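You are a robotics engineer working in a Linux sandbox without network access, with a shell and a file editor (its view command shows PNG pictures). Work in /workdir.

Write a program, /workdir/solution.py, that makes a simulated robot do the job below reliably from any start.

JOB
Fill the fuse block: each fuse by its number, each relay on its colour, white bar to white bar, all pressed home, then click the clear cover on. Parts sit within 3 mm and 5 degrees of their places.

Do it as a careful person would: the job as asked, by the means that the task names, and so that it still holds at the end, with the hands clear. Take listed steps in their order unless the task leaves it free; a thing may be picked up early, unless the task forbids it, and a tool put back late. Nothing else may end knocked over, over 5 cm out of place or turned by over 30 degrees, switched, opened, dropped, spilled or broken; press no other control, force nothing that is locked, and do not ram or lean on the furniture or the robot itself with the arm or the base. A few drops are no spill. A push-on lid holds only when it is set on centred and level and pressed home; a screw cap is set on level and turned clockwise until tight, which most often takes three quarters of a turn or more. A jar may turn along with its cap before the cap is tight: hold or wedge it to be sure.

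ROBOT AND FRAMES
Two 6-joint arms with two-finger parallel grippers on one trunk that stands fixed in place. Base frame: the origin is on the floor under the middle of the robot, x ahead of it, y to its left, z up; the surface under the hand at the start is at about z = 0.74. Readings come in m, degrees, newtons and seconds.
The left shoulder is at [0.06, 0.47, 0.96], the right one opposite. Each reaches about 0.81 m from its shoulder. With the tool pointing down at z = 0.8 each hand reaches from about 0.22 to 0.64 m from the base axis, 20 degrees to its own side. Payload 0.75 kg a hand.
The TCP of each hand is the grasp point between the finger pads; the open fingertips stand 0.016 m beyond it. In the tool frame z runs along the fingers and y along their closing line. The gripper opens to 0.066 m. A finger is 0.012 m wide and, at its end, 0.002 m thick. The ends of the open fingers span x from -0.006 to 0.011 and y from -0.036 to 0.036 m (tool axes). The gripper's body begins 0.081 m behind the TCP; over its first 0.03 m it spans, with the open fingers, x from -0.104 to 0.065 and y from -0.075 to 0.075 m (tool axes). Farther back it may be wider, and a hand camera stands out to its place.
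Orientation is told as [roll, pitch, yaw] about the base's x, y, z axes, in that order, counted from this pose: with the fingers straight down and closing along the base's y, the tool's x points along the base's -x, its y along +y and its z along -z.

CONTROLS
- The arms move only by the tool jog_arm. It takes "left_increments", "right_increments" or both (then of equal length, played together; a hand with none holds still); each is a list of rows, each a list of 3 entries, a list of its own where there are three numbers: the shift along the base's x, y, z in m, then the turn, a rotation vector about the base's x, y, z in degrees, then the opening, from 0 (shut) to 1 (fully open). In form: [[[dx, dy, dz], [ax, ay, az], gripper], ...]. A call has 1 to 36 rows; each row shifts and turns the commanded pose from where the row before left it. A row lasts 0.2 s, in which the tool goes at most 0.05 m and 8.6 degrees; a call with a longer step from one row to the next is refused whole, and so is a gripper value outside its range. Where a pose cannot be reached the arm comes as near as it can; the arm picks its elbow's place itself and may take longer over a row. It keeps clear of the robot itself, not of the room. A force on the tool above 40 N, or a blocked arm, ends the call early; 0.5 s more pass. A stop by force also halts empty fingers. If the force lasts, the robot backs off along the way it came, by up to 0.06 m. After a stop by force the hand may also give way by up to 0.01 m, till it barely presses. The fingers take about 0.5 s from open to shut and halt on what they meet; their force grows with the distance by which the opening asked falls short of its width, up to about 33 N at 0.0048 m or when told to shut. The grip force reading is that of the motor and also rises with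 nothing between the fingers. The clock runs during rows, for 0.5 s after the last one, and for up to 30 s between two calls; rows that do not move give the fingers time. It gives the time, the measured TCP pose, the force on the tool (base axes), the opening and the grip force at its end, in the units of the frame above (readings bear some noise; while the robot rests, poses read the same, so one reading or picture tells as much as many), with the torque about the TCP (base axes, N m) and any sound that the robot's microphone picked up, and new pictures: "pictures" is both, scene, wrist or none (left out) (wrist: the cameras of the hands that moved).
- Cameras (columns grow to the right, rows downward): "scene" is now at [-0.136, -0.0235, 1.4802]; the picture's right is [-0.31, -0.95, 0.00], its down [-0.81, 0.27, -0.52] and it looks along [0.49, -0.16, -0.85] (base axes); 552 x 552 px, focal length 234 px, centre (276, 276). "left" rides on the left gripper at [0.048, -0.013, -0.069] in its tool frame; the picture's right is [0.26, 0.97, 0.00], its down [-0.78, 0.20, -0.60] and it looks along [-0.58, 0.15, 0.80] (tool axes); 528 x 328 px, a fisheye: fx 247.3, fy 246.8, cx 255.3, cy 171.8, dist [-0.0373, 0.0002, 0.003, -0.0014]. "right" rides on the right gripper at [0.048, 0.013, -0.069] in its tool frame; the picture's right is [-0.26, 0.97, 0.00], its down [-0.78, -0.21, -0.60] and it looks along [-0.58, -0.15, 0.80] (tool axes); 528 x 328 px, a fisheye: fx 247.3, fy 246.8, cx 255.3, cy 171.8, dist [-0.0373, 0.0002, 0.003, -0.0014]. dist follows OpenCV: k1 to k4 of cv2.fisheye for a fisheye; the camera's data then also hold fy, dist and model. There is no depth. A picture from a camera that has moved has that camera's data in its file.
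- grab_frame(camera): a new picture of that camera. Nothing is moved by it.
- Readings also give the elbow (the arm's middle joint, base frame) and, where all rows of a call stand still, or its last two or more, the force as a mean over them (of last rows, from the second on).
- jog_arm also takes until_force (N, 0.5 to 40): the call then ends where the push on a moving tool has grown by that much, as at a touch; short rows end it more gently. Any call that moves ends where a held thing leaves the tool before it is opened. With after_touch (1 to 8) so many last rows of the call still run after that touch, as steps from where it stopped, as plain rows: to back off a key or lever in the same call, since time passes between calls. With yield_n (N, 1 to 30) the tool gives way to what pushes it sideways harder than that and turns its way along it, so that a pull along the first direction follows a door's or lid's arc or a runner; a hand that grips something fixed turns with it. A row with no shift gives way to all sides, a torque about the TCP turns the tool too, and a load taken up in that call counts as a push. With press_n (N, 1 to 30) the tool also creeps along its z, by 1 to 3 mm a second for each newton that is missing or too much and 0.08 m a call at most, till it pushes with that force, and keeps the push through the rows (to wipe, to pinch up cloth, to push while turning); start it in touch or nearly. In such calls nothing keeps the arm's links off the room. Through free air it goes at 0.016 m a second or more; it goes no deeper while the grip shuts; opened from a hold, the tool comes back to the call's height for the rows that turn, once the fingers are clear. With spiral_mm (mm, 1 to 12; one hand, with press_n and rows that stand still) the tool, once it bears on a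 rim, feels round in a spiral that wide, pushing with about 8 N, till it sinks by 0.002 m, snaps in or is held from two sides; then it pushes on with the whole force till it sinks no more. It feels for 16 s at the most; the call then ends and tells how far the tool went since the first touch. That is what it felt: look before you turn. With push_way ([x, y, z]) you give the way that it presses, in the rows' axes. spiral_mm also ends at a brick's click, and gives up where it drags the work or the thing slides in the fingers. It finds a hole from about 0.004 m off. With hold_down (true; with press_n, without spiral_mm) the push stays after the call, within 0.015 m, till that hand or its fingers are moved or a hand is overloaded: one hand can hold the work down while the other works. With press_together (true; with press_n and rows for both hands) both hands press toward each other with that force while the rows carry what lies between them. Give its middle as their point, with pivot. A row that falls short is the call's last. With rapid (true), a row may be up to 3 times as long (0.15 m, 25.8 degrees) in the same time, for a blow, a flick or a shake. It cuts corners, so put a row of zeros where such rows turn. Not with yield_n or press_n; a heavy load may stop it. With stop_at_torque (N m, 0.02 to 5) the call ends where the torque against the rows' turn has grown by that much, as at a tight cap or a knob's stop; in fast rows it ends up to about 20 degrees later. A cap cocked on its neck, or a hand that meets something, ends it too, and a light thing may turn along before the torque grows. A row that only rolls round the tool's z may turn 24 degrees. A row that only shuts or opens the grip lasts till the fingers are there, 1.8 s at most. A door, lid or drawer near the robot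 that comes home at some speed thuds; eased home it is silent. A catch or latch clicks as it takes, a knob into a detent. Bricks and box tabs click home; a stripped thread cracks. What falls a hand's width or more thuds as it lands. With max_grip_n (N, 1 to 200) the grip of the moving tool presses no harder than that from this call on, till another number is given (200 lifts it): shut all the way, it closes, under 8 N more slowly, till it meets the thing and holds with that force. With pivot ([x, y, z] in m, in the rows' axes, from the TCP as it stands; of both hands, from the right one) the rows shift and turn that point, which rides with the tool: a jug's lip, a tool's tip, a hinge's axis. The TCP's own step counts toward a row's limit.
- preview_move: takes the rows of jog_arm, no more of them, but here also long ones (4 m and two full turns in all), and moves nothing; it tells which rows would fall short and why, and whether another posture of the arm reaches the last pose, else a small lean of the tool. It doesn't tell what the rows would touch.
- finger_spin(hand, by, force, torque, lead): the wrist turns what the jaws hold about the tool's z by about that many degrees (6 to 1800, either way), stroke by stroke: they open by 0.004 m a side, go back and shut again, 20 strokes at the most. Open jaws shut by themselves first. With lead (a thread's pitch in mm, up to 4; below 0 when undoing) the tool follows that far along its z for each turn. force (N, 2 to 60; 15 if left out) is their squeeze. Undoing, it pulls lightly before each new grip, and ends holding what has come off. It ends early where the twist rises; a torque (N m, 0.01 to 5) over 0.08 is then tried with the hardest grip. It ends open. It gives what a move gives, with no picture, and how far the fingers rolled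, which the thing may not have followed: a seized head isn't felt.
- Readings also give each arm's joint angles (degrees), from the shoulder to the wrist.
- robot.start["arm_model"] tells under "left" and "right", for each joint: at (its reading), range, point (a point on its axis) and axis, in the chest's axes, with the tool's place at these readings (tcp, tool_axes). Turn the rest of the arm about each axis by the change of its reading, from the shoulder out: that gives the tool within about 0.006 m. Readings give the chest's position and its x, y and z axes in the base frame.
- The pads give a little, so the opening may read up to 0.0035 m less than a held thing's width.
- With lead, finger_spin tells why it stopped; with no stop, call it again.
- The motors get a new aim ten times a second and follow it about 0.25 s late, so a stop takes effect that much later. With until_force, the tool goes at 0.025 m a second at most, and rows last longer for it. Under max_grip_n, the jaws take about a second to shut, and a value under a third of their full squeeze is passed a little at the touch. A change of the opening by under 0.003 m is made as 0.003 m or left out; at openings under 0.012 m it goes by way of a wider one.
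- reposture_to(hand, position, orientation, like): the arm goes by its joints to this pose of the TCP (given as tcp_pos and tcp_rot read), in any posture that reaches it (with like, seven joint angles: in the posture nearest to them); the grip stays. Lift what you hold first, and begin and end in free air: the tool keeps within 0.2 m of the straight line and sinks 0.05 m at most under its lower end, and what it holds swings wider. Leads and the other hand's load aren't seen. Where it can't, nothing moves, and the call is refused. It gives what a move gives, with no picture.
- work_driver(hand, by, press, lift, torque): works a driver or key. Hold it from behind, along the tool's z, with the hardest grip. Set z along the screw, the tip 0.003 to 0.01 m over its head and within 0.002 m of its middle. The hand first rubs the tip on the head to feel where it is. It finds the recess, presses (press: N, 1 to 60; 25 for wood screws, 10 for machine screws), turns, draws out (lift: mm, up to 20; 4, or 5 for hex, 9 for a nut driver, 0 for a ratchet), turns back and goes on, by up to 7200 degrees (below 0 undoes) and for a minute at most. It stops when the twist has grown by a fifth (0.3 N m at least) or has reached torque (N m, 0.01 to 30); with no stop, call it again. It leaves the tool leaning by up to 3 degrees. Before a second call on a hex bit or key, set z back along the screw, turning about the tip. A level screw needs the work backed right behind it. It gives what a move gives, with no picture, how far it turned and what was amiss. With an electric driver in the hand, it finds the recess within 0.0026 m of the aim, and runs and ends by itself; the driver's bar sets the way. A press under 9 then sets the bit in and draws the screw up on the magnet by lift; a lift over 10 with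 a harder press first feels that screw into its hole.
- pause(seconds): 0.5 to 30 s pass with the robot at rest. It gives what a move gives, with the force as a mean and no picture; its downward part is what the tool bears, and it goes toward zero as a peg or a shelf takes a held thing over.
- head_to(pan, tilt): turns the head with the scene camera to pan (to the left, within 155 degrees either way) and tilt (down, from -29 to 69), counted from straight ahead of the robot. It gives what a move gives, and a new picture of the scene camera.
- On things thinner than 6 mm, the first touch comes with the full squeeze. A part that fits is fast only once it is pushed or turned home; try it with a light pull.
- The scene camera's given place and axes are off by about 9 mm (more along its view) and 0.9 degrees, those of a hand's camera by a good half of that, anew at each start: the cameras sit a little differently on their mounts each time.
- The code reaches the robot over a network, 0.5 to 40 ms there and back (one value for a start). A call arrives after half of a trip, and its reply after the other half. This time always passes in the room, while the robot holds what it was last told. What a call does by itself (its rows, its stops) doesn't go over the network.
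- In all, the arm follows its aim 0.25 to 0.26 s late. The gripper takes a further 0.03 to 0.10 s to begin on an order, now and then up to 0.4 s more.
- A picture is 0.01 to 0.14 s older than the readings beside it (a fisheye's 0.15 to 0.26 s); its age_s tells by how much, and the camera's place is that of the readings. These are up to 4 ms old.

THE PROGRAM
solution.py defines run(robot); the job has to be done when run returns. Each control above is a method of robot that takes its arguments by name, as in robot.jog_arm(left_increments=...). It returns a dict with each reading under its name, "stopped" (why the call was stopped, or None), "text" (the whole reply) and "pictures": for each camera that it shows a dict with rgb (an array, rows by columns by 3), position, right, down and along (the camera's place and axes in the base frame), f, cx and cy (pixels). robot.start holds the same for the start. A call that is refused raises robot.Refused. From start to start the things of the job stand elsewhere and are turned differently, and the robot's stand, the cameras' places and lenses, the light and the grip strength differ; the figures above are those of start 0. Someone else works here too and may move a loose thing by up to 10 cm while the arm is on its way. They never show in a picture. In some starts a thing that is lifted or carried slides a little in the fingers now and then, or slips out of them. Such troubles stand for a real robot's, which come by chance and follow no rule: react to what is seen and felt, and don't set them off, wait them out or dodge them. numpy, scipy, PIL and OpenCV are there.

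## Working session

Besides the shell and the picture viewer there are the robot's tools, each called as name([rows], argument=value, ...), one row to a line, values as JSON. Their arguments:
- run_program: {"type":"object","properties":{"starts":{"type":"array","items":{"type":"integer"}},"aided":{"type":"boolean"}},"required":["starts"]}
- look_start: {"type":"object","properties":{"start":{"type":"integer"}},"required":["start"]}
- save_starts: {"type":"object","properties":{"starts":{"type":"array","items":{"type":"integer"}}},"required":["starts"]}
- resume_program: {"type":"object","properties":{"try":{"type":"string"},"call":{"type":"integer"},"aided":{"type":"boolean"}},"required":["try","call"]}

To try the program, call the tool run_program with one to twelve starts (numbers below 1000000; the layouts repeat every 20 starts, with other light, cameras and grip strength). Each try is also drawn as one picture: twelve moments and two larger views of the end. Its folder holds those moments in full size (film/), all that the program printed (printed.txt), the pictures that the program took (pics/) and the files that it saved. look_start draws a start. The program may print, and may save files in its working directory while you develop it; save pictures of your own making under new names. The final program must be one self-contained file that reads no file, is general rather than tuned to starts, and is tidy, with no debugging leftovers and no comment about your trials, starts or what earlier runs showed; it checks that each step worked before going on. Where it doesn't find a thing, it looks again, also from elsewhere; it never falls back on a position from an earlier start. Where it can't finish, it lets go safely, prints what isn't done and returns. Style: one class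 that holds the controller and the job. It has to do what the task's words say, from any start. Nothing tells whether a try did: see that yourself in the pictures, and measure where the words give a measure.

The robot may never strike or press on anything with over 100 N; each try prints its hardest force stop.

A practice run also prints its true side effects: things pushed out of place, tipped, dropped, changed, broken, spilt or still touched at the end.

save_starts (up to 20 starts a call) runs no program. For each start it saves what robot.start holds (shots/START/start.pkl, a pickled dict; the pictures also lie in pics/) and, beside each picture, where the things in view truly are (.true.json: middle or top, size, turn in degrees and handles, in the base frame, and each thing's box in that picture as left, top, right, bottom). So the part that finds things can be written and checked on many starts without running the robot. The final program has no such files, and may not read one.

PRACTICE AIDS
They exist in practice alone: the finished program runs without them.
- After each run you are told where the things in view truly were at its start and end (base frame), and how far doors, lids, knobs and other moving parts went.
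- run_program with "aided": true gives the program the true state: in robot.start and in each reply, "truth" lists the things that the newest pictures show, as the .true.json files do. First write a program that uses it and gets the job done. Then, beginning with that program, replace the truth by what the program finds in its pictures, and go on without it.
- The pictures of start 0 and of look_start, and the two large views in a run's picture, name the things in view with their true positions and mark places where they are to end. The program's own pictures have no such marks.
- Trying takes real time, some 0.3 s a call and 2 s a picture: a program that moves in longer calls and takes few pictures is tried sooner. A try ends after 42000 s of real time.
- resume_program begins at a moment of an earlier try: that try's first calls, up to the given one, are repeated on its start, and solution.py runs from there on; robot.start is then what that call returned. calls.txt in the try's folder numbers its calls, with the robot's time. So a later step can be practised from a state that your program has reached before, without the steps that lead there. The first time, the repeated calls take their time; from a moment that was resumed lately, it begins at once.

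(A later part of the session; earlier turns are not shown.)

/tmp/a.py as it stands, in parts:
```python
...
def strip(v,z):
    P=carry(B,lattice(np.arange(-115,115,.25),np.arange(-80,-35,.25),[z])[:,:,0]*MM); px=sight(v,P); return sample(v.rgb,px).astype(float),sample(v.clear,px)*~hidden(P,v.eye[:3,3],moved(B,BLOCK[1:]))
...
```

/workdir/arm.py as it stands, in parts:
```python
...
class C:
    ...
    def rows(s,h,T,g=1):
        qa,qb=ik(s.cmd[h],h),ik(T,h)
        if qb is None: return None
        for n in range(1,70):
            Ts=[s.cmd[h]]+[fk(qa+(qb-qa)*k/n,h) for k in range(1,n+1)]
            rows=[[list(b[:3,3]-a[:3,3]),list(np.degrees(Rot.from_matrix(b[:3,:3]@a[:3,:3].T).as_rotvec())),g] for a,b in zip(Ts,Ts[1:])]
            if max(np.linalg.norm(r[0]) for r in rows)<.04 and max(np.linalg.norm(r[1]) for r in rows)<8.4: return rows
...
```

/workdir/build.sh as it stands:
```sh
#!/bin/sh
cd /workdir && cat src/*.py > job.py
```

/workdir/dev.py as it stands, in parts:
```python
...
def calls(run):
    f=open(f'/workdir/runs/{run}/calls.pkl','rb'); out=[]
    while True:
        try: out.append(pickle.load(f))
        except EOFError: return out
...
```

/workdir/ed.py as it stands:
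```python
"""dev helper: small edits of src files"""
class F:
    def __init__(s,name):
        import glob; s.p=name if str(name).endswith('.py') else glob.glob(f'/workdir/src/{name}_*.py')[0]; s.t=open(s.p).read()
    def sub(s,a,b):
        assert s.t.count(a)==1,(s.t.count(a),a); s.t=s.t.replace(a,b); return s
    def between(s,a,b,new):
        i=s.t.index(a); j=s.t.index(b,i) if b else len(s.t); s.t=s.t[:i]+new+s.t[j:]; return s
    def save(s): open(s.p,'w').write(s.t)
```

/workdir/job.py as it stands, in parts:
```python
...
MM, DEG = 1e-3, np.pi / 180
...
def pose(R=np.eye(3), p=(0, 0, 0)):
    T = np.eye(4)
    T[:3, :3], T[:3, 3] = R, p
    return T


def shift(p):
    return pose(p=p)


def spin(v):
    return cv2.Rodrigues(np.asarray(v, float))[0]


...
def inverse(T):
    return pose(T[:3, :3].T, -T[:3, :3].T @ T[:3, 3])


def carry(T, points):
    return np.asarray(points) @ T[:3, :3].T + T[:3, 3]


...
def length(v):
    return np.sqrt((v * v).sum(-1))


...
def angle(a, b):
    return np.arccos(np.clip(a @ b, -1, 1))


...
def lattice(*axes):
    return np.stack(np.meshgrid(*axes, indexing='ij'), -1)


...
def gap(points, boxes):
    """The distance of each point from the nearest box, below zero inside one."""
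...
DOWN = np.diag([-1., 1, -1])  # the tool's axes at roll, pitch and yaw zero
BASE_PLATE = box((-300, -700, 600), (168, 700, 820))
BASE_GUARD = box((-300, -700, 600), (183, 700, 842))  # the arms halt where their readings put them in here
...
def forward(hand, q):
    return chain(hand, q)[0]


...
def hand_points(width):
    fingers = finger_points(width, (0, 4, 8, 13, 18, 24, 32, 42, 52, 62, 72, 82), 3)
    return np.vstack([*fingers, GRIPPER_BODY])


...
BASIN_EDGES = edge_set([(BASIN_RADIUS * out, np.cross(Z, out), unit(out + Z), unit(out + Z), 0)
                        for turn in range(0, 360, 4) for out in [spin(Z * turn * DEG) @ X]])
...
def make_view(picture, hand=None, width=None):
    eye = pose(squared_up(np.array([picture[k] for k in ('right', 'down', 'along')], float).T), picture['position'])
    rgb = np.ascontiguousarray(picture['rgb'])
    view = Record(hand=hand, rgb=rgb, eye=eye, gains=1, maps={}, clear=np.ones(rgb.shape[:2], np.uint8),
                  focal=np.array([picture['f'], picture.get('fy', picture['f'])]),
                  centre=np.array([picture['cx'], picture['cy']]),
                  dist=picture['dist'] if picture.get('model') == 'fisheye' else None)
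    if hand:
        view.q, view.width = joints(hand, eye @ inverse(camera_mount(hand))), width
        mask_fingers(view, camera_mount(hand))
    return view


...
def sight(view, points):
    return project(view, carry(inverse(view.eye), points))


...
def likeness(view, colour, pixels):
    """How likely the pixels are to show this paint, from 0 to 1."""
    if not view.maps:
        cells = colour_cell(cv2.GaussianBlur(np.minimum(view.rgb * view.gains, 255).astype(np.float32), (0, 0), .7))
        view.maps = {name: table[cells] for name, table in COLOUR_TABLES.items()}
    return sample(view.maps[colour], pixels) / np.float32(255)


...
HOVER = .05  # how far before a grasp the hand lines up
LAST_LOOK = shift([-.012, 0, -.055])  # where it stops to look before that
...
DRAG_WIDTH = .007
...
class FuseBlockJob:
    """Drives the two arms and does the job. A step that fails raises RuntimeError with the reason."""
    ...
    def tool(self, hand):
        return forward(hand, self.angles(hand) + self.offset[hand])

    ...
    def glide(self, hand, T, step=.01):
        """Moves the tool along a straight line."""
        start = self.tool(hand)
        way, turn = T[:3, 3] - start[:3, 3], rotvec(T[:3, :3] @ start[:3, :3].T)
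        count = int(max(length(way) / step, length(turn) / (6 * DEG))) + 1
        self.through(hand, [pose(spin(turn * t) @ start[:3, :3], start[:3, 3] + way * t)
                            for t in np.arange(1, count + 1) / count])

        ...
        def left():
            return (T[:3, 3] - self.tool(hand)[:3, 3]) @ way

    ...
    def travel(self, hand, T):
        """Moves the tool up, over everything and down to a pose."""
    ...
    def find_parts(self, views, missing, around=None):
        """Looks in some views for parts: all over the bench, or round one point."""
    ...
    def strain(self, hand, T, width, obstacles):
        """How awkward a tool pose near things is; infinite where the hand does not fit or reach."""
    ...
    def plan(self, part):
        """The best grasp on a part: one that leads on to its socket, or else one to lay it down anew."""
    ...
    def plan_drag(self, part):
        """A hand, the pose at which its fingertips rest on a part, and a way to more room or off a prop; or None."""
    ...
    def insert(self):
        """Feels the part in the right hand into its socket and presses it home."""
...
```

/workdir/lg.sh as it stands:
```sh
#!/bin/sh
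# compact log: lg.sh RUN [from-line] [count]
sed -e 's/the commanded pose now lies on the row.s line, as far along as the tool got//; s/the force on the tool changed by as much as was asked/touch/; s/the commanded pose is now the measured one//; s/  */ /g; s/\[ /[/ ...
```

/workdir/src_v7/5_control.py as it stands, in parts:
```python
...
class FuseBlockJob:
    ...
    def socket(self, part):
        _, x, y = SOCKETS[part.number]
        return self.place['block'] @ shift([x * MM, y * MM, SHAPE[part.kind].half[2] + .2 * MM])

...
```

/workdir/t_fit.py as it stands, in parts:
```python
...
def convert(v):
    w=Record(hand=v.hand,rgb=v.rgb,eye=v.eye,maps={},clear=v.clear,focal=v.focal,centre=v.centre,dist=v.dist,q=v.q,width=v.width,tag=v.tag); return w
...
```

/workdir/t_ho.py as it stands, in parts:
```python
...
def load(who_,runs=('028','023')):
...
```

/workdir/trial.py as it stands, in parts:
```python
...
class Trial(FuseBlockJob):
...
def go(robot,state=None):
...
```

```bash
cd /workdir && cat > t_199.py <<'EOF'
import glob,json,sys
from job import *
from PIL import Image
P=np.array([.518,.201,.754]); out=[]
for f in sorted(glob.glob('runs/036_start199/pics/*left.png')):
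    d=json.load(open(f[:-4]+'.json')); e=np.array(d['position'])
    out.append((f,length(e-P),d))
print(len(out),out[0][2].keys())
near=[o for o in out if o[1]<.26]
print([(o[0][-12:-9],round(o[1],2)) for o in near[:30]])
ims=[]
for f,_,d in near[:int(sys.argv[2])][int(sys.argv[1]):]:
    d['rgb']=np.array(Image.open(f).convert('RGB')); v=make_view(d); im=v.rgb[...,::-1].copy(); u=sight(v,P); cv2.circle(im,tuple(int(x) for x in u),30,(255,0,255),1); cv2.putText(im,f[-12:-9],(5,20),0,.6,(255,255,255),2); ims.append(cv2.resize(im,None,fx=.75,fy=.75,interpolation=cv2.INTER_AREA))
while len(ims)%3: ims.append(ims[0]*0)
cv2.imwrite('v/m.png',np.vstack([np.hstack(ims[k:k+3]) for k in range(0,len(ims),3)]))
EOF
python3 t_199.py 0 12
```

```text
223 dict_keys(['position', 'right', 'down', 'along', 'f', 'cx', 'cy', 'fy', 'dist', 'model', 'age_s'])
[('035', np.float64(0.22)), ('043', np.float64(0.2)), ('046', np.float64(0.21)), ('055', np.float64(0.22)), ('069', np.float64(0.23)), ('071', np.float64(0.23)), ('005', np.float64(0.24)), ('007', np.float64(0.26)), ('011', np.float64(0.21)), ('017', np.float64(0.21)), ('020', np.float64(0.23)), ('022', np.float64(0.23)), ('024', np.float64(0.23)), ('029', np.float64(0.24)), ('031', np.float64(0.2)), ('033', np.float64(0.23)), ('035', np.float64(0.23)), ('037', np.float64(0.2)), ('039', np.float64(0.23)), ('064', np.float64(0.24)), ('066', np.float64(0.26)), ('070', np.float64(0.21)), ('076', np.float64(0.21)), ('079', np.float64(0.23)), ('081', np.float64(0.23)), ('083', np.float64(0.23)), ('088', np.float64(0.23)), ('090', np.float64(0.2)), ('092', np.float64(0.23)), ('094', np.float64(0.23))]
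```

View /workdir/v/m.png

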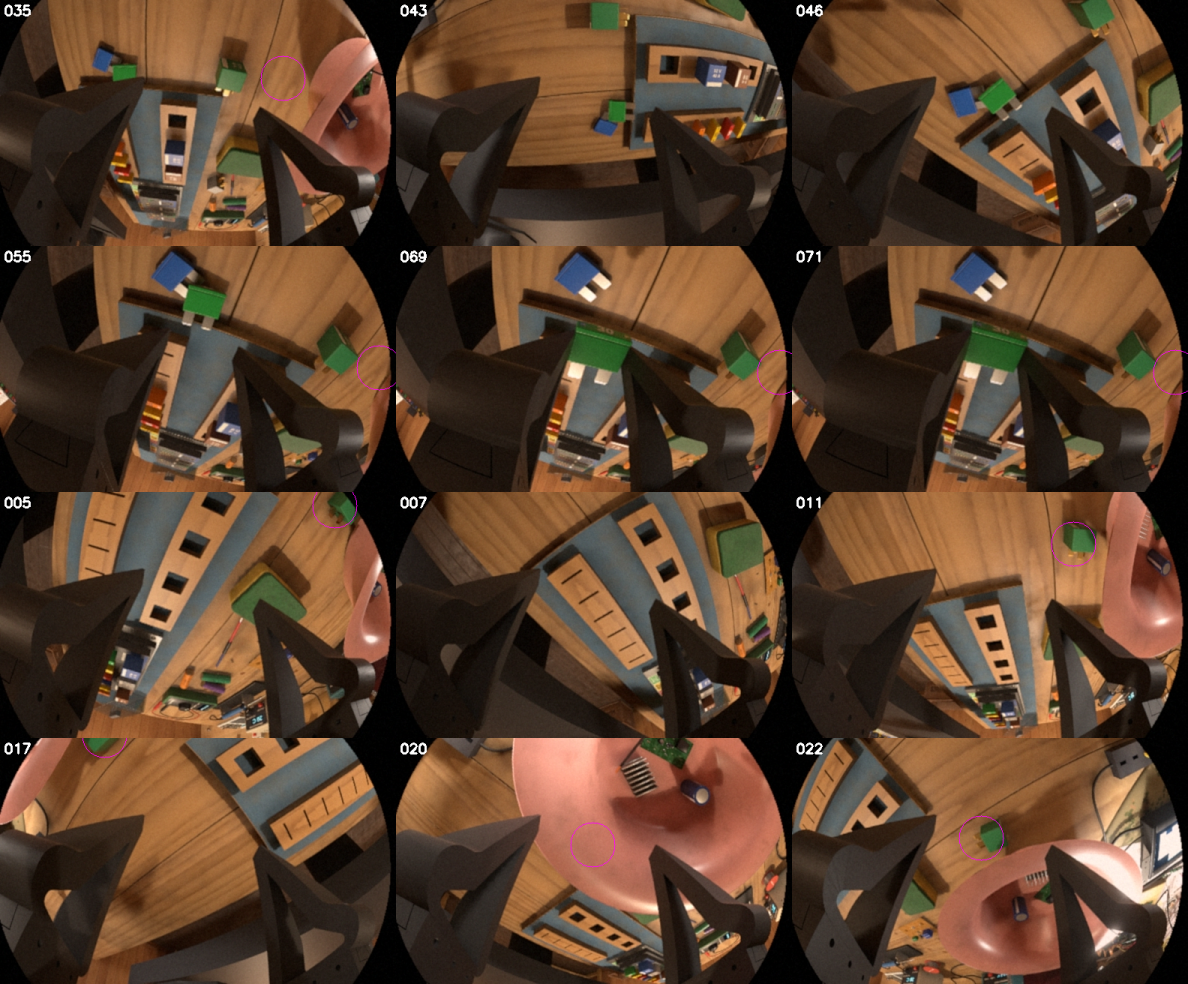

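```bash
cd /workdir && cat > t_199b.py <<'EOF'
import glob,json,sys,os
from job import *
from PIL import Image
A=np.array([.448,.183,.754]); P=np.array([.518,.201,.754]); ims=[]; rows=[]
fs=sorted(glob.glob('runs/036_start199/pics/*left.png'),key=lambda f:int(os.path.basename(f).split('_')[0]))
for f in fs:
    n=int(os.path.basename(f).split('_')[0])
    d=json.load(open(f[:-4]+'.json')); d['rgb']=np.array(Image.open(f).convert('RGB')); v=make_view(d)
    g=[]
    for Q in (A,P):
        u=sight(v,Q+lattice(*[np.arange(-.02,.021,.004)]*2,[0]).reshape(-1,3)); g.append(likeness(v,'green',u).mean())
    rows.append('%d:%.1f/%.1f(%.0f)'%(n,*g,length(v.eye[:3,3]-A)*100))
print(' '.join(rows[8:62]))
EOF
python3 t_199b.py
```

```text
43:0.4/0.0(19) 46:0.3/0.0(18) 49:0.2/0.0(24) 52:0.0/0.0(23) 55:0.5/0.0(17) 69:0.5/0.0(18) 71:0.5/0.0(18) 73:0.0/0.0(28) 184:0.3/0.0(19) 186:0.3/0.0(27) 188:0.0/0.0(24) 191:0.3/0.0(23) 202:0.2/0.0(23) 203:0.2/0.0(23) 206:0.0/0.0(28) 317:0.5/0.0(24) 331:0.5/0.0(23) 334:0.0/0.0(18) 344:0.4/0.0(19) 346:0.5/0.0(24) 349:0.1/0.0(19) 351:0.2/0.0(17) 365:0.4/0.0(16) 366:0.4/0.0(16) 368:0.0/0.0(28) 445:0.0/0.0(19) 447:0.4/0.0(26) 450:0.5/0.0(31) 452:0.0/0.0(27) 466:0.0/0.0(27) 467:0.0/0.0(27) 469:0.0/0.0(28) 513:0.0/0.3(17) 515:0.0/0.4(17) 517:0.0/0.3(16) 520:0.0/0.0(23) 522:0.0/0.5(17) 524:0.0/0.3(17) 530:0.0/0.0(25) 532:0.0/0.4(17) 534:0.0/0.0(24) 537:0.0/0.0(27) 539:0.0/0.3(21) 541:0.0/0.3(22) 546:0.0/0.6(27) 560:0.0/0.5(26) 562:0.0/0.1(18) 571:0.0/0.0(18) 573:0.0/0.0(24) 575:0.0/0.0(21) 578:0.0/0.3(16) 591:0.0/0.4(16) 592:0.0/0.4(16) 594:0.0/0.0(28)
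```

```bash
cd /workdir && cat t_pl2.py; cat > /tmp/e4.py <<'EOF'
from ed import F
f=F(5)
f.between("""        both, at = np.array([q, q - self.offset[hand]])""","""            return -1
        return min((both""","""        both = np.array([q, q - self.offset[hand]])
        if self.under_basin(carry(T, points), BASIN_FLARE) or gap(carry(T, points), [BASE_PLATE]).min() < .008 \\
                or gap(carry(forward(hand, both[1]), points), [BASE_GUARD]).min() < 0:
""")
f.sub('''    def leeway(self, hand, T, points):
''','''    def under_basin(self, points, flare=0):
        """Whether any of some points lies under the basin's rim, or within a wall that flares up to that rim."""
        at = carry(inverse(self.place['board']), points) - self.basin
        return ((at[:, 2] < 2 * MM) & (length(at[:, :2]) < BASIN_RADIUS + 2 * MM + flare * at[:, 2])).any()

    def leeway(self, hand, T, points):
''')
f.sub("""        levels = [-5, 4, 14, 24, 33, 44]
""","""        rim, levels = carry(self.place['board'], self.basin + BASIN_EDGES.at), [-5, 4, 14, 24, 33, 44]
        for view in views:
            if (carry(inverse(view.eye), rim)[:, 2] > 0).any():
                cv2.fillPoly(view.clear, [sight(view, rim).round().astype(np.int32)], 0)
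""")
f.save()
f=F(2)
f.sub("""BASIN_ABOUT, BASIN_RADIUS = np.array([-.407, .307, .091]), .143  # the rim of the scrap basin, the one tall thing there
""","""BASIN_ABOUT = np.array([-.407, .307, .091])  # the middle of the scrap basin's rim; it is the one tall thing there
BASIN_RADIUS, BASIN_FLARE = .143, .45
""")
f.save()
f=F(6)
f.between("    def strain(self","        room, body","""    def strain(self, hand, T, width, obstacles, back=0):
        \"\"\"How awkward a tool pose near things is; infinite where the hand does not fit or reach.

        The way up from there has to be free as well, once the hand has drawn back by some length.
        \"\"\"
        points = carry(T, hand_points(width))
""")
f.sub("        if room < 1.2 * MM:\n","        if room < 1.2 * MM or self.under_basin(points - back * T[:3, 2]):\n")
f.sub("""        leeway = min(self.leeway(hand, at, hand_points(width)) for at in (T, T @ LAST_LOOK, shift(HOVER * Z) @ T))
""","""        poses = T, T @ LAST_LOOK, shift(HOVER * Z - back * T[:3, 2]) @ T
        leeway = min(self.leeway(hand, at, hand_points(width)) for at in poses)
""")
f.sub("((self.strain(hand, T, DRAG_WIDTH, obstacles), hand, T) for hand, T in touches)","((self.strain(hand, T, DRAG_WIDTH, obstacles, DRAG_HOVER), hand, T) for hand, T in touches)")
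f.sub("self.strain(hand, shift(way) @ T, DRAG_WIDTH, obstacles)","self.strain(hand, shift(way) @ T, DRAG_WIDTH, obstacles, DRAG_HOVER)")
f.sub("""        self.travel(hand, T @ shift(-HOVER * Z))
        self.glide(hand, shift(4 * MM * Z) @ T)""","""        self.travel(hand, T @ shift(-DRAG_HOVER * Z))
        self.glide(hand, shift(4 * MM * Z) @ T)""")
f.sub("""        self.glide(hand, shift(HOVER * Z) @ self.tool(hand))
        part.pose = shift(gone)""","""        self.glide(hand, self.tool(hand) @ shift(-DRAG_HOVER * Z))
        part.pose = shift(gone)""")
f.save()
f=F(5); f.sub("DRAG_WIDTH = .007\n","DRAG_WIDTH, DRAG_HOVER = .007, .07\n"); f.save()
EOF
python3 /tmp/e4.py && ./build.sh && awk 'length>120' job.py
```

```text
import pickle,sys,time,trial,glob
from job import *
s=pickle.load(open('runs/029_start143/st_0248.pkl','rb')); s.bad_places=[]
p=[p for p in s.parts if p.name=='blue fuse'][0]; p.failed=[]; t=time.time()
d=s.plan_drag(p); print(np.round(s.on_board(p.pose)/MM),FuseBlockJob.plan(s,p),'  drag',d and (d[0],np.round(d[1][:3,2],2),np.round(d[2]/MM)),'%.1fs'%(time.time()-t))
P=p.pose.copy(); B=s.place['board']
for a in (-150,-120,-90,-70,-50,-30):
    row=[]
    for r in (115,125,135,145,155,170):
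        at=carry(B,s.basin+spin(Z*a*DEG)@X*r*MM); p.pose=P.copy(); p.pose[:2,3]=at[:2]
        g=FuseBlockJob.plan(s,p); d=None if g else s.plan_drag(p); row.append('G%.0f'%g.cost if g else 'D%.0f'%(angle(-d[1][:3,2],Z)/DEG) if d else '--')
    print(a,row,flush=True)
```

```bash
cd /workdir && python3 - <<'EOF'
from ed import F
F(5).sub("""            if (carry(inverse(view.eye), rim)[:, 2] > 0).any():
                cv2.fillPoly""","""            cv2.fillPoly""").save()
EOF
./build.sh; cat > t_pl3.py <<'EOF'
import pickle,sys,time,trial,glob
from job import *
run,name=sys.argv[1:3]
sts=sorted(glob.glob(f'runs/{run}/st_*.pkl')); s=pickle.load(open(sts[1],'rb')); s.bad_places=[]
p=[p for p in s.parts if p.name==name][0]; p.failed=[]
for q in s.parts:
    if q is not p: q.pose=None
P=p.pose.copy(); B=s.place['board']; print(run,name,np.round(carry(B,s.basin),3),np.round(P[2,:3],2))
for a in (-150,-120,-90,-60,-30):
    row=[]
    for r in (105,115,125,135,145,155,170):
        at=carry(B,s.basin+spin(Z*a*DEG)@X*r*MM); p.pose=P.copy(); p.pose[:2,3]=at[:2]
        g=FuseBlockJob.plan(s,p); d=None if g else s.plan_drag(p); row.append('G%.0f'%g.cost if g else 'D%.0f/%.0f'%(angle(-d[1][:3,2],Z)/DEG,1000*(length((p.pose[:3,3]+d[2]-carry(B,s.basin))[:2])-r*MM)) if d else '--')
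    print(a,row,flush=True)
EOF
(python3 t_pl3.py 033_start179 'green relay' > /tmp/a.txt & python3 t_pl3.py 035_start183 'blue fuse' > /tmp/b.txt; wait); cat /tmp/a.txt /tmp/b.txt
```

```text
033_start179 green relay [0.6 0.2 0.8] [1. 0. 0.]
-150 ['--', '--', 'D40/52', 'D30/52', 'D30/51', 'G18', 'G11']
-120 ['--', '--', 'D40/59', 'D30/63', 'D30/63', 'D30/59', 'G13']
-90 ['--', '--', 'D40/65', 'D30/63', 'D30/65', 'D30/65', 'D0/65']
-60 ['--', '--', 'D40/52', 'D30/65', 'D30/41', 'D30/40', 'G12']
-30 ['--', '--', '--', '--', 'D40/29', 'D40/28', 'D40/40']
035_start183 blue fuse [0.7 0.2 0.8] [-1.  0. -0.]
-150 ['--', '--', 'D40/40', 'D40/42', 'D40/41', 'G14', 'G13']
-120 ['--', '--', 'D40/59', 'D40/52', 'D40/63', 'D30/59', 'G14']
-90 ['--', '--', 'D40/64', 'D40/65', 'D30/65', 'G16', 'G14']
-60 ['--', '--', 'D40/59', 'D40/52', 'G18', 'G18', 'G16']
-30 ['--', '--', '--', '--', '--', '--', '--']
```

```bash
cd /workdir && md5sum solution.py final_v7.py && python3 - <<'EOF'
from ed import F
F(6).sub("for lean in (-40, -30, 0, 30, 40)","for lean in (-48, -40, -30, 0, 30, 40, 48)").save()
EOF
./build.sh; awk 'length>120' job.py; sed -i 's/(105,115,125,135,145,155,170)/(105,112,118,125,135)/' t_pl3.py; (python3 t_pl3.py 033_start179 'green relay' > /tmp/a.txt & python3 t_pl3.py 035_start183 'blue fuse' > /tmp/b.txt; wait); cat /tmp/a.txt /tmp/b.txt
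```

```text
2d30fe80f1cbb8cdf38c282241e3101a  solution.py
2d30fe80f1cbb8cdf38c282241e3101a  final_v7.py
033_start179 green relay [0.6 0.2 0.8] [1. 0. 0.]
-150 ['--', '--', '--', 'D40/52', 'D30/52']
-120 ['--', '--', '--', 'D40/59', 'D30/63']
-90 ['--', '--', '--', 'D40/65', 'D30/63']
-60 ['--', '--', '--', 'D40/52', 'D30/65']
-30 ['--', '--', '--', '--', 'D48/42']
035_start183 blue fuse [0.7 0.2 0.8] [-1.  0. -0.]
-150 ['--', '--', 'D48/52', 'D48/52', 'D40/42']
-120 ['--', '--', 'D48/59', 'D48/59', 'D48/59']
-90 ['--', '--', 'D48/65', 'D40/64', 'D40/65']
-60 ['--', '--', 'D48/59', 'D48/52', 'D40/52']
-30 ['--', '--', '--', '--', '--']
```

```bash
cd /workdir && cat > t_reg.py <<'EOF'
"""old (final_v7) against new: plans for loose parts at the first state of saved runs, and the first part search"""
import pickle,sys,glob,trial,copy,final_v7 as O
from job import *
from dev import *
from trial import true_parts
def as_(cls,s):
    o=cls.__new__(cls); o.__dict__.update(copy.deepcopy({k:v for k,v in vars(s).items() if k!='reply'})); o.reply=s.reply; return o
for run in sorted(glob.glob('runs/033_start*')+glob.glob('runs/035_start*'))[int(sys.argv[1])::2]:
    sts=sorted(glob.glob(run+'/st_*.pkl')); s=pickle.load(open(sts[1],'rb')); out=[]
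    for p in s.parts: p.least=.55
    a,b=as_(O.FuseBlockJob,s),as_(FuseBlockJob,s)
    for pa,pb in zip(a.parts,b.parts):
        if pa.pose is None or pa.pose[2,2]>.999: continue
        ga,gb=a.plan(pa),b.plan(pb); ca,cb=[round(g.cost,1) if g else None for g in (ga,gb)]
        if ca!=cb: out.append((pa.name,ca,cb,'drag' if gb is None and b.plan_drag(pb) else ''))
    f=sorted(glob.glob(run+'/finds/*.pkl'))[0]; res=[]
    for c in (a,b):
        views=pickle.load(open(f,'rb'))[0]
        for v in views: v.maps={}; v.gains=getattr(v,'gains',1)
        c.find_parts(views,c.parts[::-1]); res.append([p.pose for p in c.parts])
    for p,x,y in zip(s.parts,*res):
        if (x is None)!=(y is None) or x is not None and (length(x[:3,3]-y[:3,3])>2*MM or x[:3,2]@y[:3,2]<.99): out.append((p.name,'FIND',x is None or np.round(x[:3,3]/MM),y is None or np.round(y[:3,3]/MM)))
    print(run[-3:],out,flush=True)
EOF
(python3 t_reg.py 0 > /tmp/c.txt 2>&1 & python3 t_reg.py 1 > /tmp/d.txt 2>&1; wait); cat /tmp/c.txt /tmp/d.txt | cut -c1-250 | paste -s -d' '
```

```text
161 [] 163 [] 166 [] 171 [] 173 [] 177 [] 180 [] 182 [] 184 [] 186 [] 188 [] 190 [] 162 [] 164 [] 167 [] 172 [] 176 [] 179 [] 181 [] 183 [] 185 [('green relay', np.float64(3.9), np.float64(6.9), '')] 187 [] 189 [] 191 []
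```

```bash
cd /workdir && cat > solution.py <<'EOF'
import sys; sys.path.insert(0,'/workdir')
import trial, job
job.MOST_SETBACKS=8
def run(robot):
    trial.go(robot)
EOF
```

```text
(no output)
```

run_program(starts=[199,186], aided=true)

```text
start 199: the program ran to its end; ended at 1095 s after 698 calls; force stops 0; side effects: none; picture: runs/037_start199/film.png
truly, at the start (base frame, m): fuse block middle [0.352, -0.19, 0.769], turned -90.0 degrees; blue cube relay middle [0.394, 0.068, 0.772], turned -90.0 degrees; grey cube relay middle [0.484, -0.06, 0.754], turned 51.0 degrees; green cube relay middle [0.448, 0.183, 0.754], turned -94.0 degrees; brown cube relay middle [0.394, 0.018, 0.772], turned 180.0 degrees; thirty amp fuse middle [0.325, 0.169, 0.751], turned 53.0 degrees; twenty amp fuse middle [0.3, 0.029, 0.771], turned -90.0 degrees; fifty amp fuse middle [0.3, -0.002, 0.771], turned -90.0 degrees; sixty amp fuse middle [0.3, 0.188, 0.744], turned -28.0 degrees; twenty amp fuse middle [0.3, -0.033, 0.771], turned -90.0 degrees; forty amp fuse middle [0.3, 0.06, 0.771], turned -90.0 degrees; clear fuse cover middle [0.376, -0.424, 0.784], turned -109.0 degrees; sponge middle [0.515, 0.04, 0.756]; scrap basin middle [0.645, 0.21, 0.791], turned -90.0 degrees; old heat sink middle [0.609, 0.225, 0.752], turned -105.0 degrees; dead capacitor middle [0.655, 0.17, 0.762], turned -90.0 degrees
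truly, at the end (base frame, m): fuse block middle [0.351, -0.191, 0.769], turned -90.0 degrees; blue cube relay middle [0.381, -0.123, 0.794], turned -90.0 degrees; grey cube relay middle [0.381, -0.168, 0.794], turned -89.0 degrees; green cube relay middle [0.381, -0.213, 0.794], turned -89.0 degrees; brown cube relay middle [0.381, -0.258, 0.794], turned -90.0 degrees; thirty amp fuse middle [0.339, -0.116, 0.791], turned 90.0 degrees; twenty amp fuse middle [0.339, -0.146, 0.791], turned -90.0 degrees; fifty amp fuse middle [0.339, -0.176, 0.791], turned -90.0 degrees; sixty amp fuse middle [0.339, -0.206, 0.791], turned 90.0 degrees; twenty amp fuse middle [0.339, -0.236, 0.791], turned -90.0 degrees; forty amp fuse middle [0.339, -0.266, 0.791], turned 90.0 degrees; clear fuse cover middle [0.359, -0.191, 0.804], turned -90.0 degrees; red test probe middle [0.5, -0.41, 0.745], turned -90.0 degrees; memory stick middle [0.515, 0.468, 0.775], turned -90.0 degrees; black test probe middle [0.524, -0.41, 0.745], turned -90.0 degrees; multimeter knob middle [0.541, -0.3, 0.776], turned to 0.0 degrees (shut 0.0, open 120.0)
truly, parts that move: multimeter knob turns from 0 (shut) to 120 (open) degrees: 0 at the start, 0 to 0 on the way, 0 at the end
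The block is filled and covered.
end t=1095 calls 698 cpu 43

start 186: the program ran to its end; ended at 1336 s after 807 calls; force stops 0; side effects: none; picture: runs/037_start186/film.png
truly, at the start (base frame, m): fuse block middle [0.284, -0.209, 0.769], turned -91.0 degrees; blue cube relay middle [0.329, 0.049, 0.772], turned -91.0 degrees; grey cube relay middle [0.328, -0.051, 0.772], turned -91.0 degrees; green cube relay middle [0.347, 0.174, 0.758], turned 113.0 degrees; brown cube relay middle [0.328, -0.001, 0.772], turned 179.0 degrees; thirty amp fuse middle [0.226, 0.144, 0.752], turned 90.0 degrees; twenty amp fuse middle [0.234, 0.011, 0.771], turned -91.0 degrees; fifty amp fuse middle [0.234, -0.02, 0.771], turned -91.0 degrees; sixty amp fuse middle [0.247, 0.241, 0.744], turned -46.0 degrees; twenty amp fuse middle [0.234, -0.051, 0.771], turned -91.0 degrees; forty amp fuse middle [0.274, 0.074, 0.756], turned 87.0 degrees; clear fuse cover middle [0.303, -0.449, 0.784], turned 174.0 degrees; sponge middle [0.465, 0.04, 0.756]; multimeter knob middle [0.491, -0.3, 0.776], turned to 0.0 degrees (shut 0.0, open 120.0); multimeter middle [0.505, -0.305, 0.754], turned -90.0 degrees; spliced wire with shrink sleeve middle [0.472, -0.075, 0.743], turned -76.0 degrees
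truly, at the end (base frame, m): fuse block middle [0.283, -0.21, 0.769], turned -91.0 degrees; blue cube relay middle [0.314, -0.142, 0.794], turned -90.0 degrees; grey cube relay middle [0.313, -0.187, 0.794], turned -91.0 degrees; green cube relay middle [0.313, -0.232, 0.794], turned -90.0 degrees; brown cube relay middle [0.313, -0.277, 0.794], turned -90.0 degrees; thirty amp fuse middle [0.272, -0.134, 0.791], turned 89.0 degrees; twenty amp fuse middle [0.272, -0.164, 0.791], turned -91.0 degrees; fifty amp fuse middle [0.271, -0.194, 0.791], turned -91.0 degrees; sixty amp fuse middle [0.271, -0.224, 0.791], turned 89.0 degrees; twenty amp fuse middle [0.271, -0.254, 0.791], turned -91.0 degrees; forty amp fuse middle [0.27, -0.284, 0.791], turned 89.0 degrees; clear fuse cover middle [0.291, -0.21, 0.804], turned -91.0 degrees; red test probe middle [0.45, -0.41, 0.745], turned -90.0 degrees; memory stick middle [0.465, 0.468, 0.775], turned -90.0 degrees; black test probe middle [0.474, -0.41, 0.745], turned -90.0 degrees; multimeter knob middle [0.491, -0.3, 0.776], turned to 0.0 degrees (shut 0.0, open 120.0)
truly, parts that move: multimeter knob turns from 0 (shut) to 120 (open) degrees: 0 at the start, 0 to 0 on the way, 0 at the end
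Setback: the left arm does not reach there.
Setback: the left arm does not reach there.
Setback: the fingers did not shut on the right thing.
The block is filled and covered.
end t=1336 calls 807 cpu 71
```

```bash
cd /workdir && grep -n -B7 -A3 "^!!" runs/037_start186/log.txt | sed 's/  */ /g' | cut -c1-190 | head -50; sed -n 578,590p runs/036_start199/calls.txt
```

```text
31- plan green fuse [234. 144. 751.] lead 0.20 err [-0.7 -0.7 -1.1] tilt 88/88 NONE
32-drag 67 t=157 green fuse left
33- bear 74 6 [-0.6 0. 4.6] [-0.2 -0.1 -0.3] F [ 0. -3. 16.] 
34- bear 75 6 [-0.6 0.1 4.5] [-0.2 -0.1 -0.3] F [-0. -2. 14.] 
35- bear 76 6 [-1.9 5.6 -1.5] [ 1. 0.4 -0. ] F [-2. 0. 3.] 
36- bear 77 6 [-6.4 1. -2.3] [ 0.9 0.4 -0.5] F [-5. 0. 13.] 
37- [78] left hand out of reach, approached as far as the arm can: row 1 (row 1: the arm would meet the robot's body; short by 0.006 m and 0.0 degrees)
38:!! 78 RuntimeError('the left arm does not reach there')
39- plan yellow fuse [234. 11. 776.] lead 0.16 err [-0.4 -0.4 -1.2] tilt 0/0 r direct c1.2 lean0 sz8+15 roll0 bite11
40-pick 81 t=181 yellow fuse
41- refit 84 pick sc 0.64 [-0.2 0.1 -0. ] [ 0. -0.1 -0.6] err [-0.3 -0.3 -1.2] tilt 0/0 was [-0.4 -0.4 -1.2] t 0/0
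--
306-drag 614 t=1008 green fuse left
307- bear 617 6 [-0.1 0.7 4.5] [ 0.2 -0.1 0.1] F [ 0. -1. 12.] 
308- bear 618 6 [-0. 0.7 4.4] [ 0.2 -0.1 0. ] F [ 1. -1. 12.] 
309- bear 619 6 [-3.6 -0.9 2.5] [ 0.1 0.2 -0. ] F [-1. -3. 7.] 
310- bear 620 6 [-3.8 1.2 -1. ] [0.5 0.5 0.1] F [ 0. -2. 2.] 
311- bear 621 6 [-3.2 0.4 -4. ] [0.4 0.3 0.1] F [-0. -3. 3.] 
312- [622] left hand out of reach, approached as far as the arm can: row 1 (row 1: the arm would meet the robot's body; short by 0.004 m and 0.0 degrees)
313:!! 622 RuntimeError('the left arm does not reach there')
314-inspect 625 t=1024 green fuse
315- found green fuse [235. 146. 751.] lead 0.22 err [-0.5 0.7 2. ] tilt 105/88
316- plan green fuse [235. 146. 751.] lead 0.22 err [-0.5 0.7 2. ] tilt 105/88 l LAY c13.0 lean16 sz34+9 roll0 bite13
317-pick 632 t=1045 green fuse
318- refit 634 pick sc 0.82 [ 0.6 -0.2 -1.3] [0.7 0.3 0.2] err [-2. 0.5 2. ] tilt 104/88 was [-0.5 0.7 2. ] t 105/88
319- feed 642 n4 [-0.4 0.1 -1.4] [-0.1 0.1 -0.3]
320- take 645 [ 0.5 -0.3 -50.8] [-0.1 0. 0.3] w 42.9 F [-1.3 0.1 -5.7]
321:!! 645 RuntimeError('the fingers did not shut on the right thing')
322-inspect 648 t=1068 green fuse
323- found green fuse [228. 147. 750.] lead 0.05 err [-0.7 -0.3 0.6] tilt 101/88
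324- found green fuse [227. 147. 750.] lead 0.27 err [-1.4 -0.9 -0.8] tilt 90/88
578 920.8 s jog_arm
579 922.0 s jog_arm
580 923.1 s jog_arm
581 924.3 s jog_arm
582 926.6 s jog_arm
583 927.6 s jog_arm
584 928.3 s reposture_to
585 929.1 s reposture_to
586 934.2 s jog_arm
587 935.2 s head_to
588 937.8 s jog_arm
589 938.6 s jog_arm
590 942.1 s jog_arm
```

```bash
cd /workdir && python3 - <<'EOF'
import dev,re,glob
from job import *
for run in ('037_start186','035_start186','033_start166','035_start181'):
    c=dev.calls(run); L=open(f'runs/{run}/log.txt').read().split('\n'); out=[]
    for i,l in enumerate(L):
        if l.startswith('drag'):
            b=[]
            for x in L[i+1:]:
                if not x.strip().startswith('bear'): break
                b.append(x)
            n=int(b[0].split()[1]); h=l.split()[-1]; r=c[n-1][2]; R=Rotation.from_euler('xyz',r[h+'_tcp_rot'],degrees=True).as_matrix()@DOWN
            out.append('%d lean%.0f z%s n%d'%(n,angle(-R[:,2],Z)/DEG,np.round(R[:,2],1),len(b)))
    print(run,out)
EOF
grep -c "^drag" runs/0[23]*/log.txt | grep -v ":0" | sed 's/runs.//; s/.log.txt//' | paste -s
```

```text
037_start186 ['43 lean3 z[ 0. -0. -1.] n12', '74 lean2 z[ 0.  0. -1.] n4', '617 lean3 z[ 0.  0. -1.] n5']
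035_start186 ['43 lean2 z[ 0.  0. -1.] n8', '62 lean3 z[ 0.  0. -1.] n12', '570 lean3 z[ 0. -0. -1.] n12', '599 lean2 z[ 0.  0. -1.] n12']
033_start166 ['53 lean3 z[ 0.  0. -1.] n11']
035_start181 ['46 lean30 z[-0.4 -0.3 -0.9] n12']
023_start101:1	023_start106:1	028_start121:1	028_start126:5	029_start141:1	029_start146:1	033_start161:1	033_start166:1	035_start181:1	035_start186:4	037_start186:3
```

```bash
cd /workdir && cat > solution.py <<'EOF'
import sys; sys.path.insert(0,'/workdir')
import trial, job
job.MOST_SETBACKS=6
job.read_colours=lambda *a:'green yellow red blue yellow orange blue grey green brown'.split()
_fp=trial.Trial.find_parts
def fp(s,views,missing,around=None):
    if not getattr(s,'primed',0):
        s.primed=1
        for p in s.parts:
            if p.name!='green relay': p.seated=True; p.pose=s.socket(p)
    return _fp(s,views,[p for p in missing if not p.seated],around)
trial.Trial.find_parts=fp
def run(robot):
    trial.go(robot)
EOF
```

```text
(no output)
```

resume_program(try="036_start199", call=586, aided=true)

```text
start 199: the program ran to its end; ended at 1300 s after 155 calls; force stops 0; side effects: none; picture: runs/038_start199/film.png
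truly, at the start (base frame, m): fuse block middle [0.352, -0.19, 0.769], turned -90.0 degrees; blue cube relay middle [0.394, 0.068, 0.772], turned -90.0 degrees; grey cube relay middle [0.484, -0.06, 0.754], turned 51.0 degrees; green cube relay middle [0.448, 0.183, 0.754], turned -94.0 degrees; brown cube relay middle [0.394, 0.018, 0.772], turned 180.0 degrees; thirty amp fuse middle [0.325, 0.169, 0.751], turned 53.0 degrees; twenty amp fuse middle [0.3, 0.029, 0.771], turned -90.0 degrees; fifty amp fuse middle [0.3, -0.002, 0.771], turned -90.0 degrees; sixty amp fuse middle [0.3, 0.188, 0.744], turned -28.0 degrees; twenty amp fuse middle [0.3, -0.033, 0.771], turned -90.0 degrees; forty amp fuse middle [0.3, 0.06, 0.771], turned -90.0 degrees; clear fuse cover middle [0.376, -0.424, 0.784], turned -109.0 degrees; sponge middle [0.515, 0.04, 0.756]; scrap basin middle [0.645, 0.21, 0.791], turned -90.0 degrees; old heat sink middle [0.609, 0.225, 0.752], turned -105.0 degrees; dead capacitor middle [0.655, 0.17, 0.762], turned -90.0 degrees
truly, at the end (base frame, m): fuse block middle [0.352, -0.19, 0.769], turned -90.0 degrees; blue cube relay middle [0.382, -0.123, 0.794], turned -90.0 degrees; grey cube relay middle [0.381, -0.168, 0.794], turned -90.0 degrees; green cube relay middle [0.523, 0.196, 0.754], turned -97.0 degrees; brown cube relay middle [0.381, -0.258, 0.794], turned -90.0 degrees; thirty amp fuse middle [0.339, -0.115, 0.791], turned 90.0 degrees; twenty amp fuse middle [0.339, -0.145, 0.791], turned -90.0 degrees; fifty amp fuse middle [0.339, -0.175, 0.791], turned -90.0 degrees; sixty amp fuse middle [0.339, -0.205, 0.791], turned 90.0 degrees; twenty amp fuse middle [0.339, -0.235, 0.791], turned -90.0 degrees; forty amp fuse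 middle [0.339, -0.265, 0.791], turned -90.0 degrees; clear fuse cover middle [0.376, -0.424, 0.784], turned -109.0 degrees; red test probe middle [0.5, -0.41, 0.745], turned -90.0 degrees; black test probe middle [0.524, -0.41, 0.745], turned -90.0 degrees; memory stick middle [0.515, 0.468, 0.775], turned -90.0 degrees; blue work board middle [0.348, -0.19, 0.753], turned -90.0 degrees
truly, parts that move: multimeter knob turns from 0 (shut) to 120 (open) degrees: 0 at the start, 0 to 0 on the way, 0 at the end
Setback: the green relay cannot be grasped as it lies.
Setback: the green relay cannot be grasped as it lies.
Setback: the green relay cannot be grasped as it lies.
Setback: the green relay cannot be grasped as it lies.
Setback: the green relay cannot be grasped as it lies.
Setback: the green relay cannot be grasped as it lies.
Not in place: green relay, cover
end t=1300 calls 155 cpu 53
```

```bash
cd /workdir && ./lg.sh 038_start199 1 45 170; ls runs/038_start199/st_*
```

```text
survey 2 t=936
 found green relay [524. 207. 753.] lead 0.37 err [4.5 0. -0.6] tilt 90/90
inspect 34 t=1009 green relay
 found green relay [523. 208. 750.] lead 0.27 err [4.1 1.3 -3.8] tilt 88/90
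 plan green relay [523. 208. 750.] lead 0.27 err [4.1 1.3 -3.8] tilt 88/90 NONE
drag 40 t=1028 green relay left
 bear 43 6 [-0.7 -0.4 3.5] [-0.3 0.2 0.1] F [-4. 3. 7.] 
 bear 44 6 [-0.5 -0.6 3.5] [-0.3 0.1 0.] F [-3. 3. 9.] 
 bear 45 6 [4.3 0.6 3.6] [-0.1 -0.1 0.2] F [5. -2. 6.] 
 bear 46 6 [4.8 -0.8 3.4] [-0. -0.3 0.1] F [5. -5. 4.] 
 bear 47 6 [4.7 -0.5 3.2] [-0.1 -0.2 0.1] F [5. -3. 5.] 
 bear 48 6 [0.6 1.3 -2.7] [0.2 0.9 0.1] F [2. -1. 2.] 
 bear 49 6 [1.1 1. -7.6] [-0. 0.7 0.3] F [2. -1. 4.] 
 bear 50 6 [1.3 0.8 -11.9] [0. 0.7 0.3] F [1. -0. 4.] 
 bear 51 6 [0.4 0.3 -16.5] [0.1 0.7 0.3] F [2. -1. 3.] 
 bear 52 6 [0.7 0.4 -22.] [-0.2 0.8 -0.1] F [2. 0. 3.] 
 bear 53 6 [3.8 1.6 -24.4] [-0.3 0.3 0.3] F [4. -1. 5.] 
 bear 54 6 [7.8 3.4 -24.5] [-0.3 -0.1 0.8] F [6. -2. 5.] 
inspect 55 t=1056 green relay
 found green relay [522. 207. 753.] lead 0.49 err [3.5 0.5 -0.6] tilt 90/90
 found green relay [523. 207. 753.] lead 0.40 err [3.8 0.6 -0.6] tilt 90/90
 plan green relay [523. 207. 753.] lead 0.40 err [3.8 0.6 -0.6] tilt 90/90 NONE
!! 67 RuntimeError('the green relay cannot be grasped as it lies')
inspect 70 t=1097 green relay
 found green relay NONE
 found green relay [522. 208. 753.] lead 0.39 err [3.3 1.3 -0.6] tilt 90/90
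 plan green relay [522. 208. 753.] lead 0.39 err [3.3 1.3 -0.6] tilt 90/90 NONE
!! 83 RuntimeError('the green relay cannot be grasped as it lies')
inspect 85 t=1138 green relay
 found green relay NONE
 found green relay [522. 208. 753.] lead 0.39 err [3.5 0.9 -0.6] tilt 90/90
 plan green relay [522. 208. 753.] lead 0.39 err [3.5 0.9 -0.6] tilt 90/90 NONE
!! 97 RuntimeError('the green relay cannot be grasped as it lies')
inspect 99 t=1173 green relay
 found green relay [521. 208. 756.] lead 0.27 err [2.7 1.1 1.8] tilt 87/90
 plan green relay [521. 208. 756.] lead 0.27 err [2.7 1.1 1.8] tilt 87/90 NONE
!! 105 RuntimeError('the green relay cannot be grasped as it lies')
inspect 107 t=1189 green relay
 found green relay [524. 209. 749.] lead 0.25 err [4.8 1.6 -5.4] tilt 87/90
 plan green relay [524. 209. 749.] lead 0.25 err [4.8 1.6 -5.4] tilt 87/90 NONE
drag 113 t=1205 green relay left
 bear 119 6 [1.1 -0.6 4.7] [0. -0.4 -0.2] F [-4. 3. 12.] 
 bear 120 6 [1.3 -0.8 4.7] [-0.1 -0.5 -0.2] F [-4. 3. 11.] 
 bear 121 6 [4.7 -0.4 4.9] [-0.2 -0.6 -0.1] F [3. -0. 8.] 
 bear 122 6 [4.3 -1.9 4.7] [-0.1 -0.7 -0.1] F [4. -1. 7.] 
runs/038_start199/st_0002.pkl
runs/038_start199/st_0034.pkl
runs/038_start199/st_0055.pkl
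runs/038_start199/st_0070.pkl
runs/038_start199/st_0085.pkl
runs/038_start199/st_0099.pkl
runs/038_start199/st_0107.pkl
runs/038_start199/st_0131.pkl
runs/038_start199/st_0146.pkl
```

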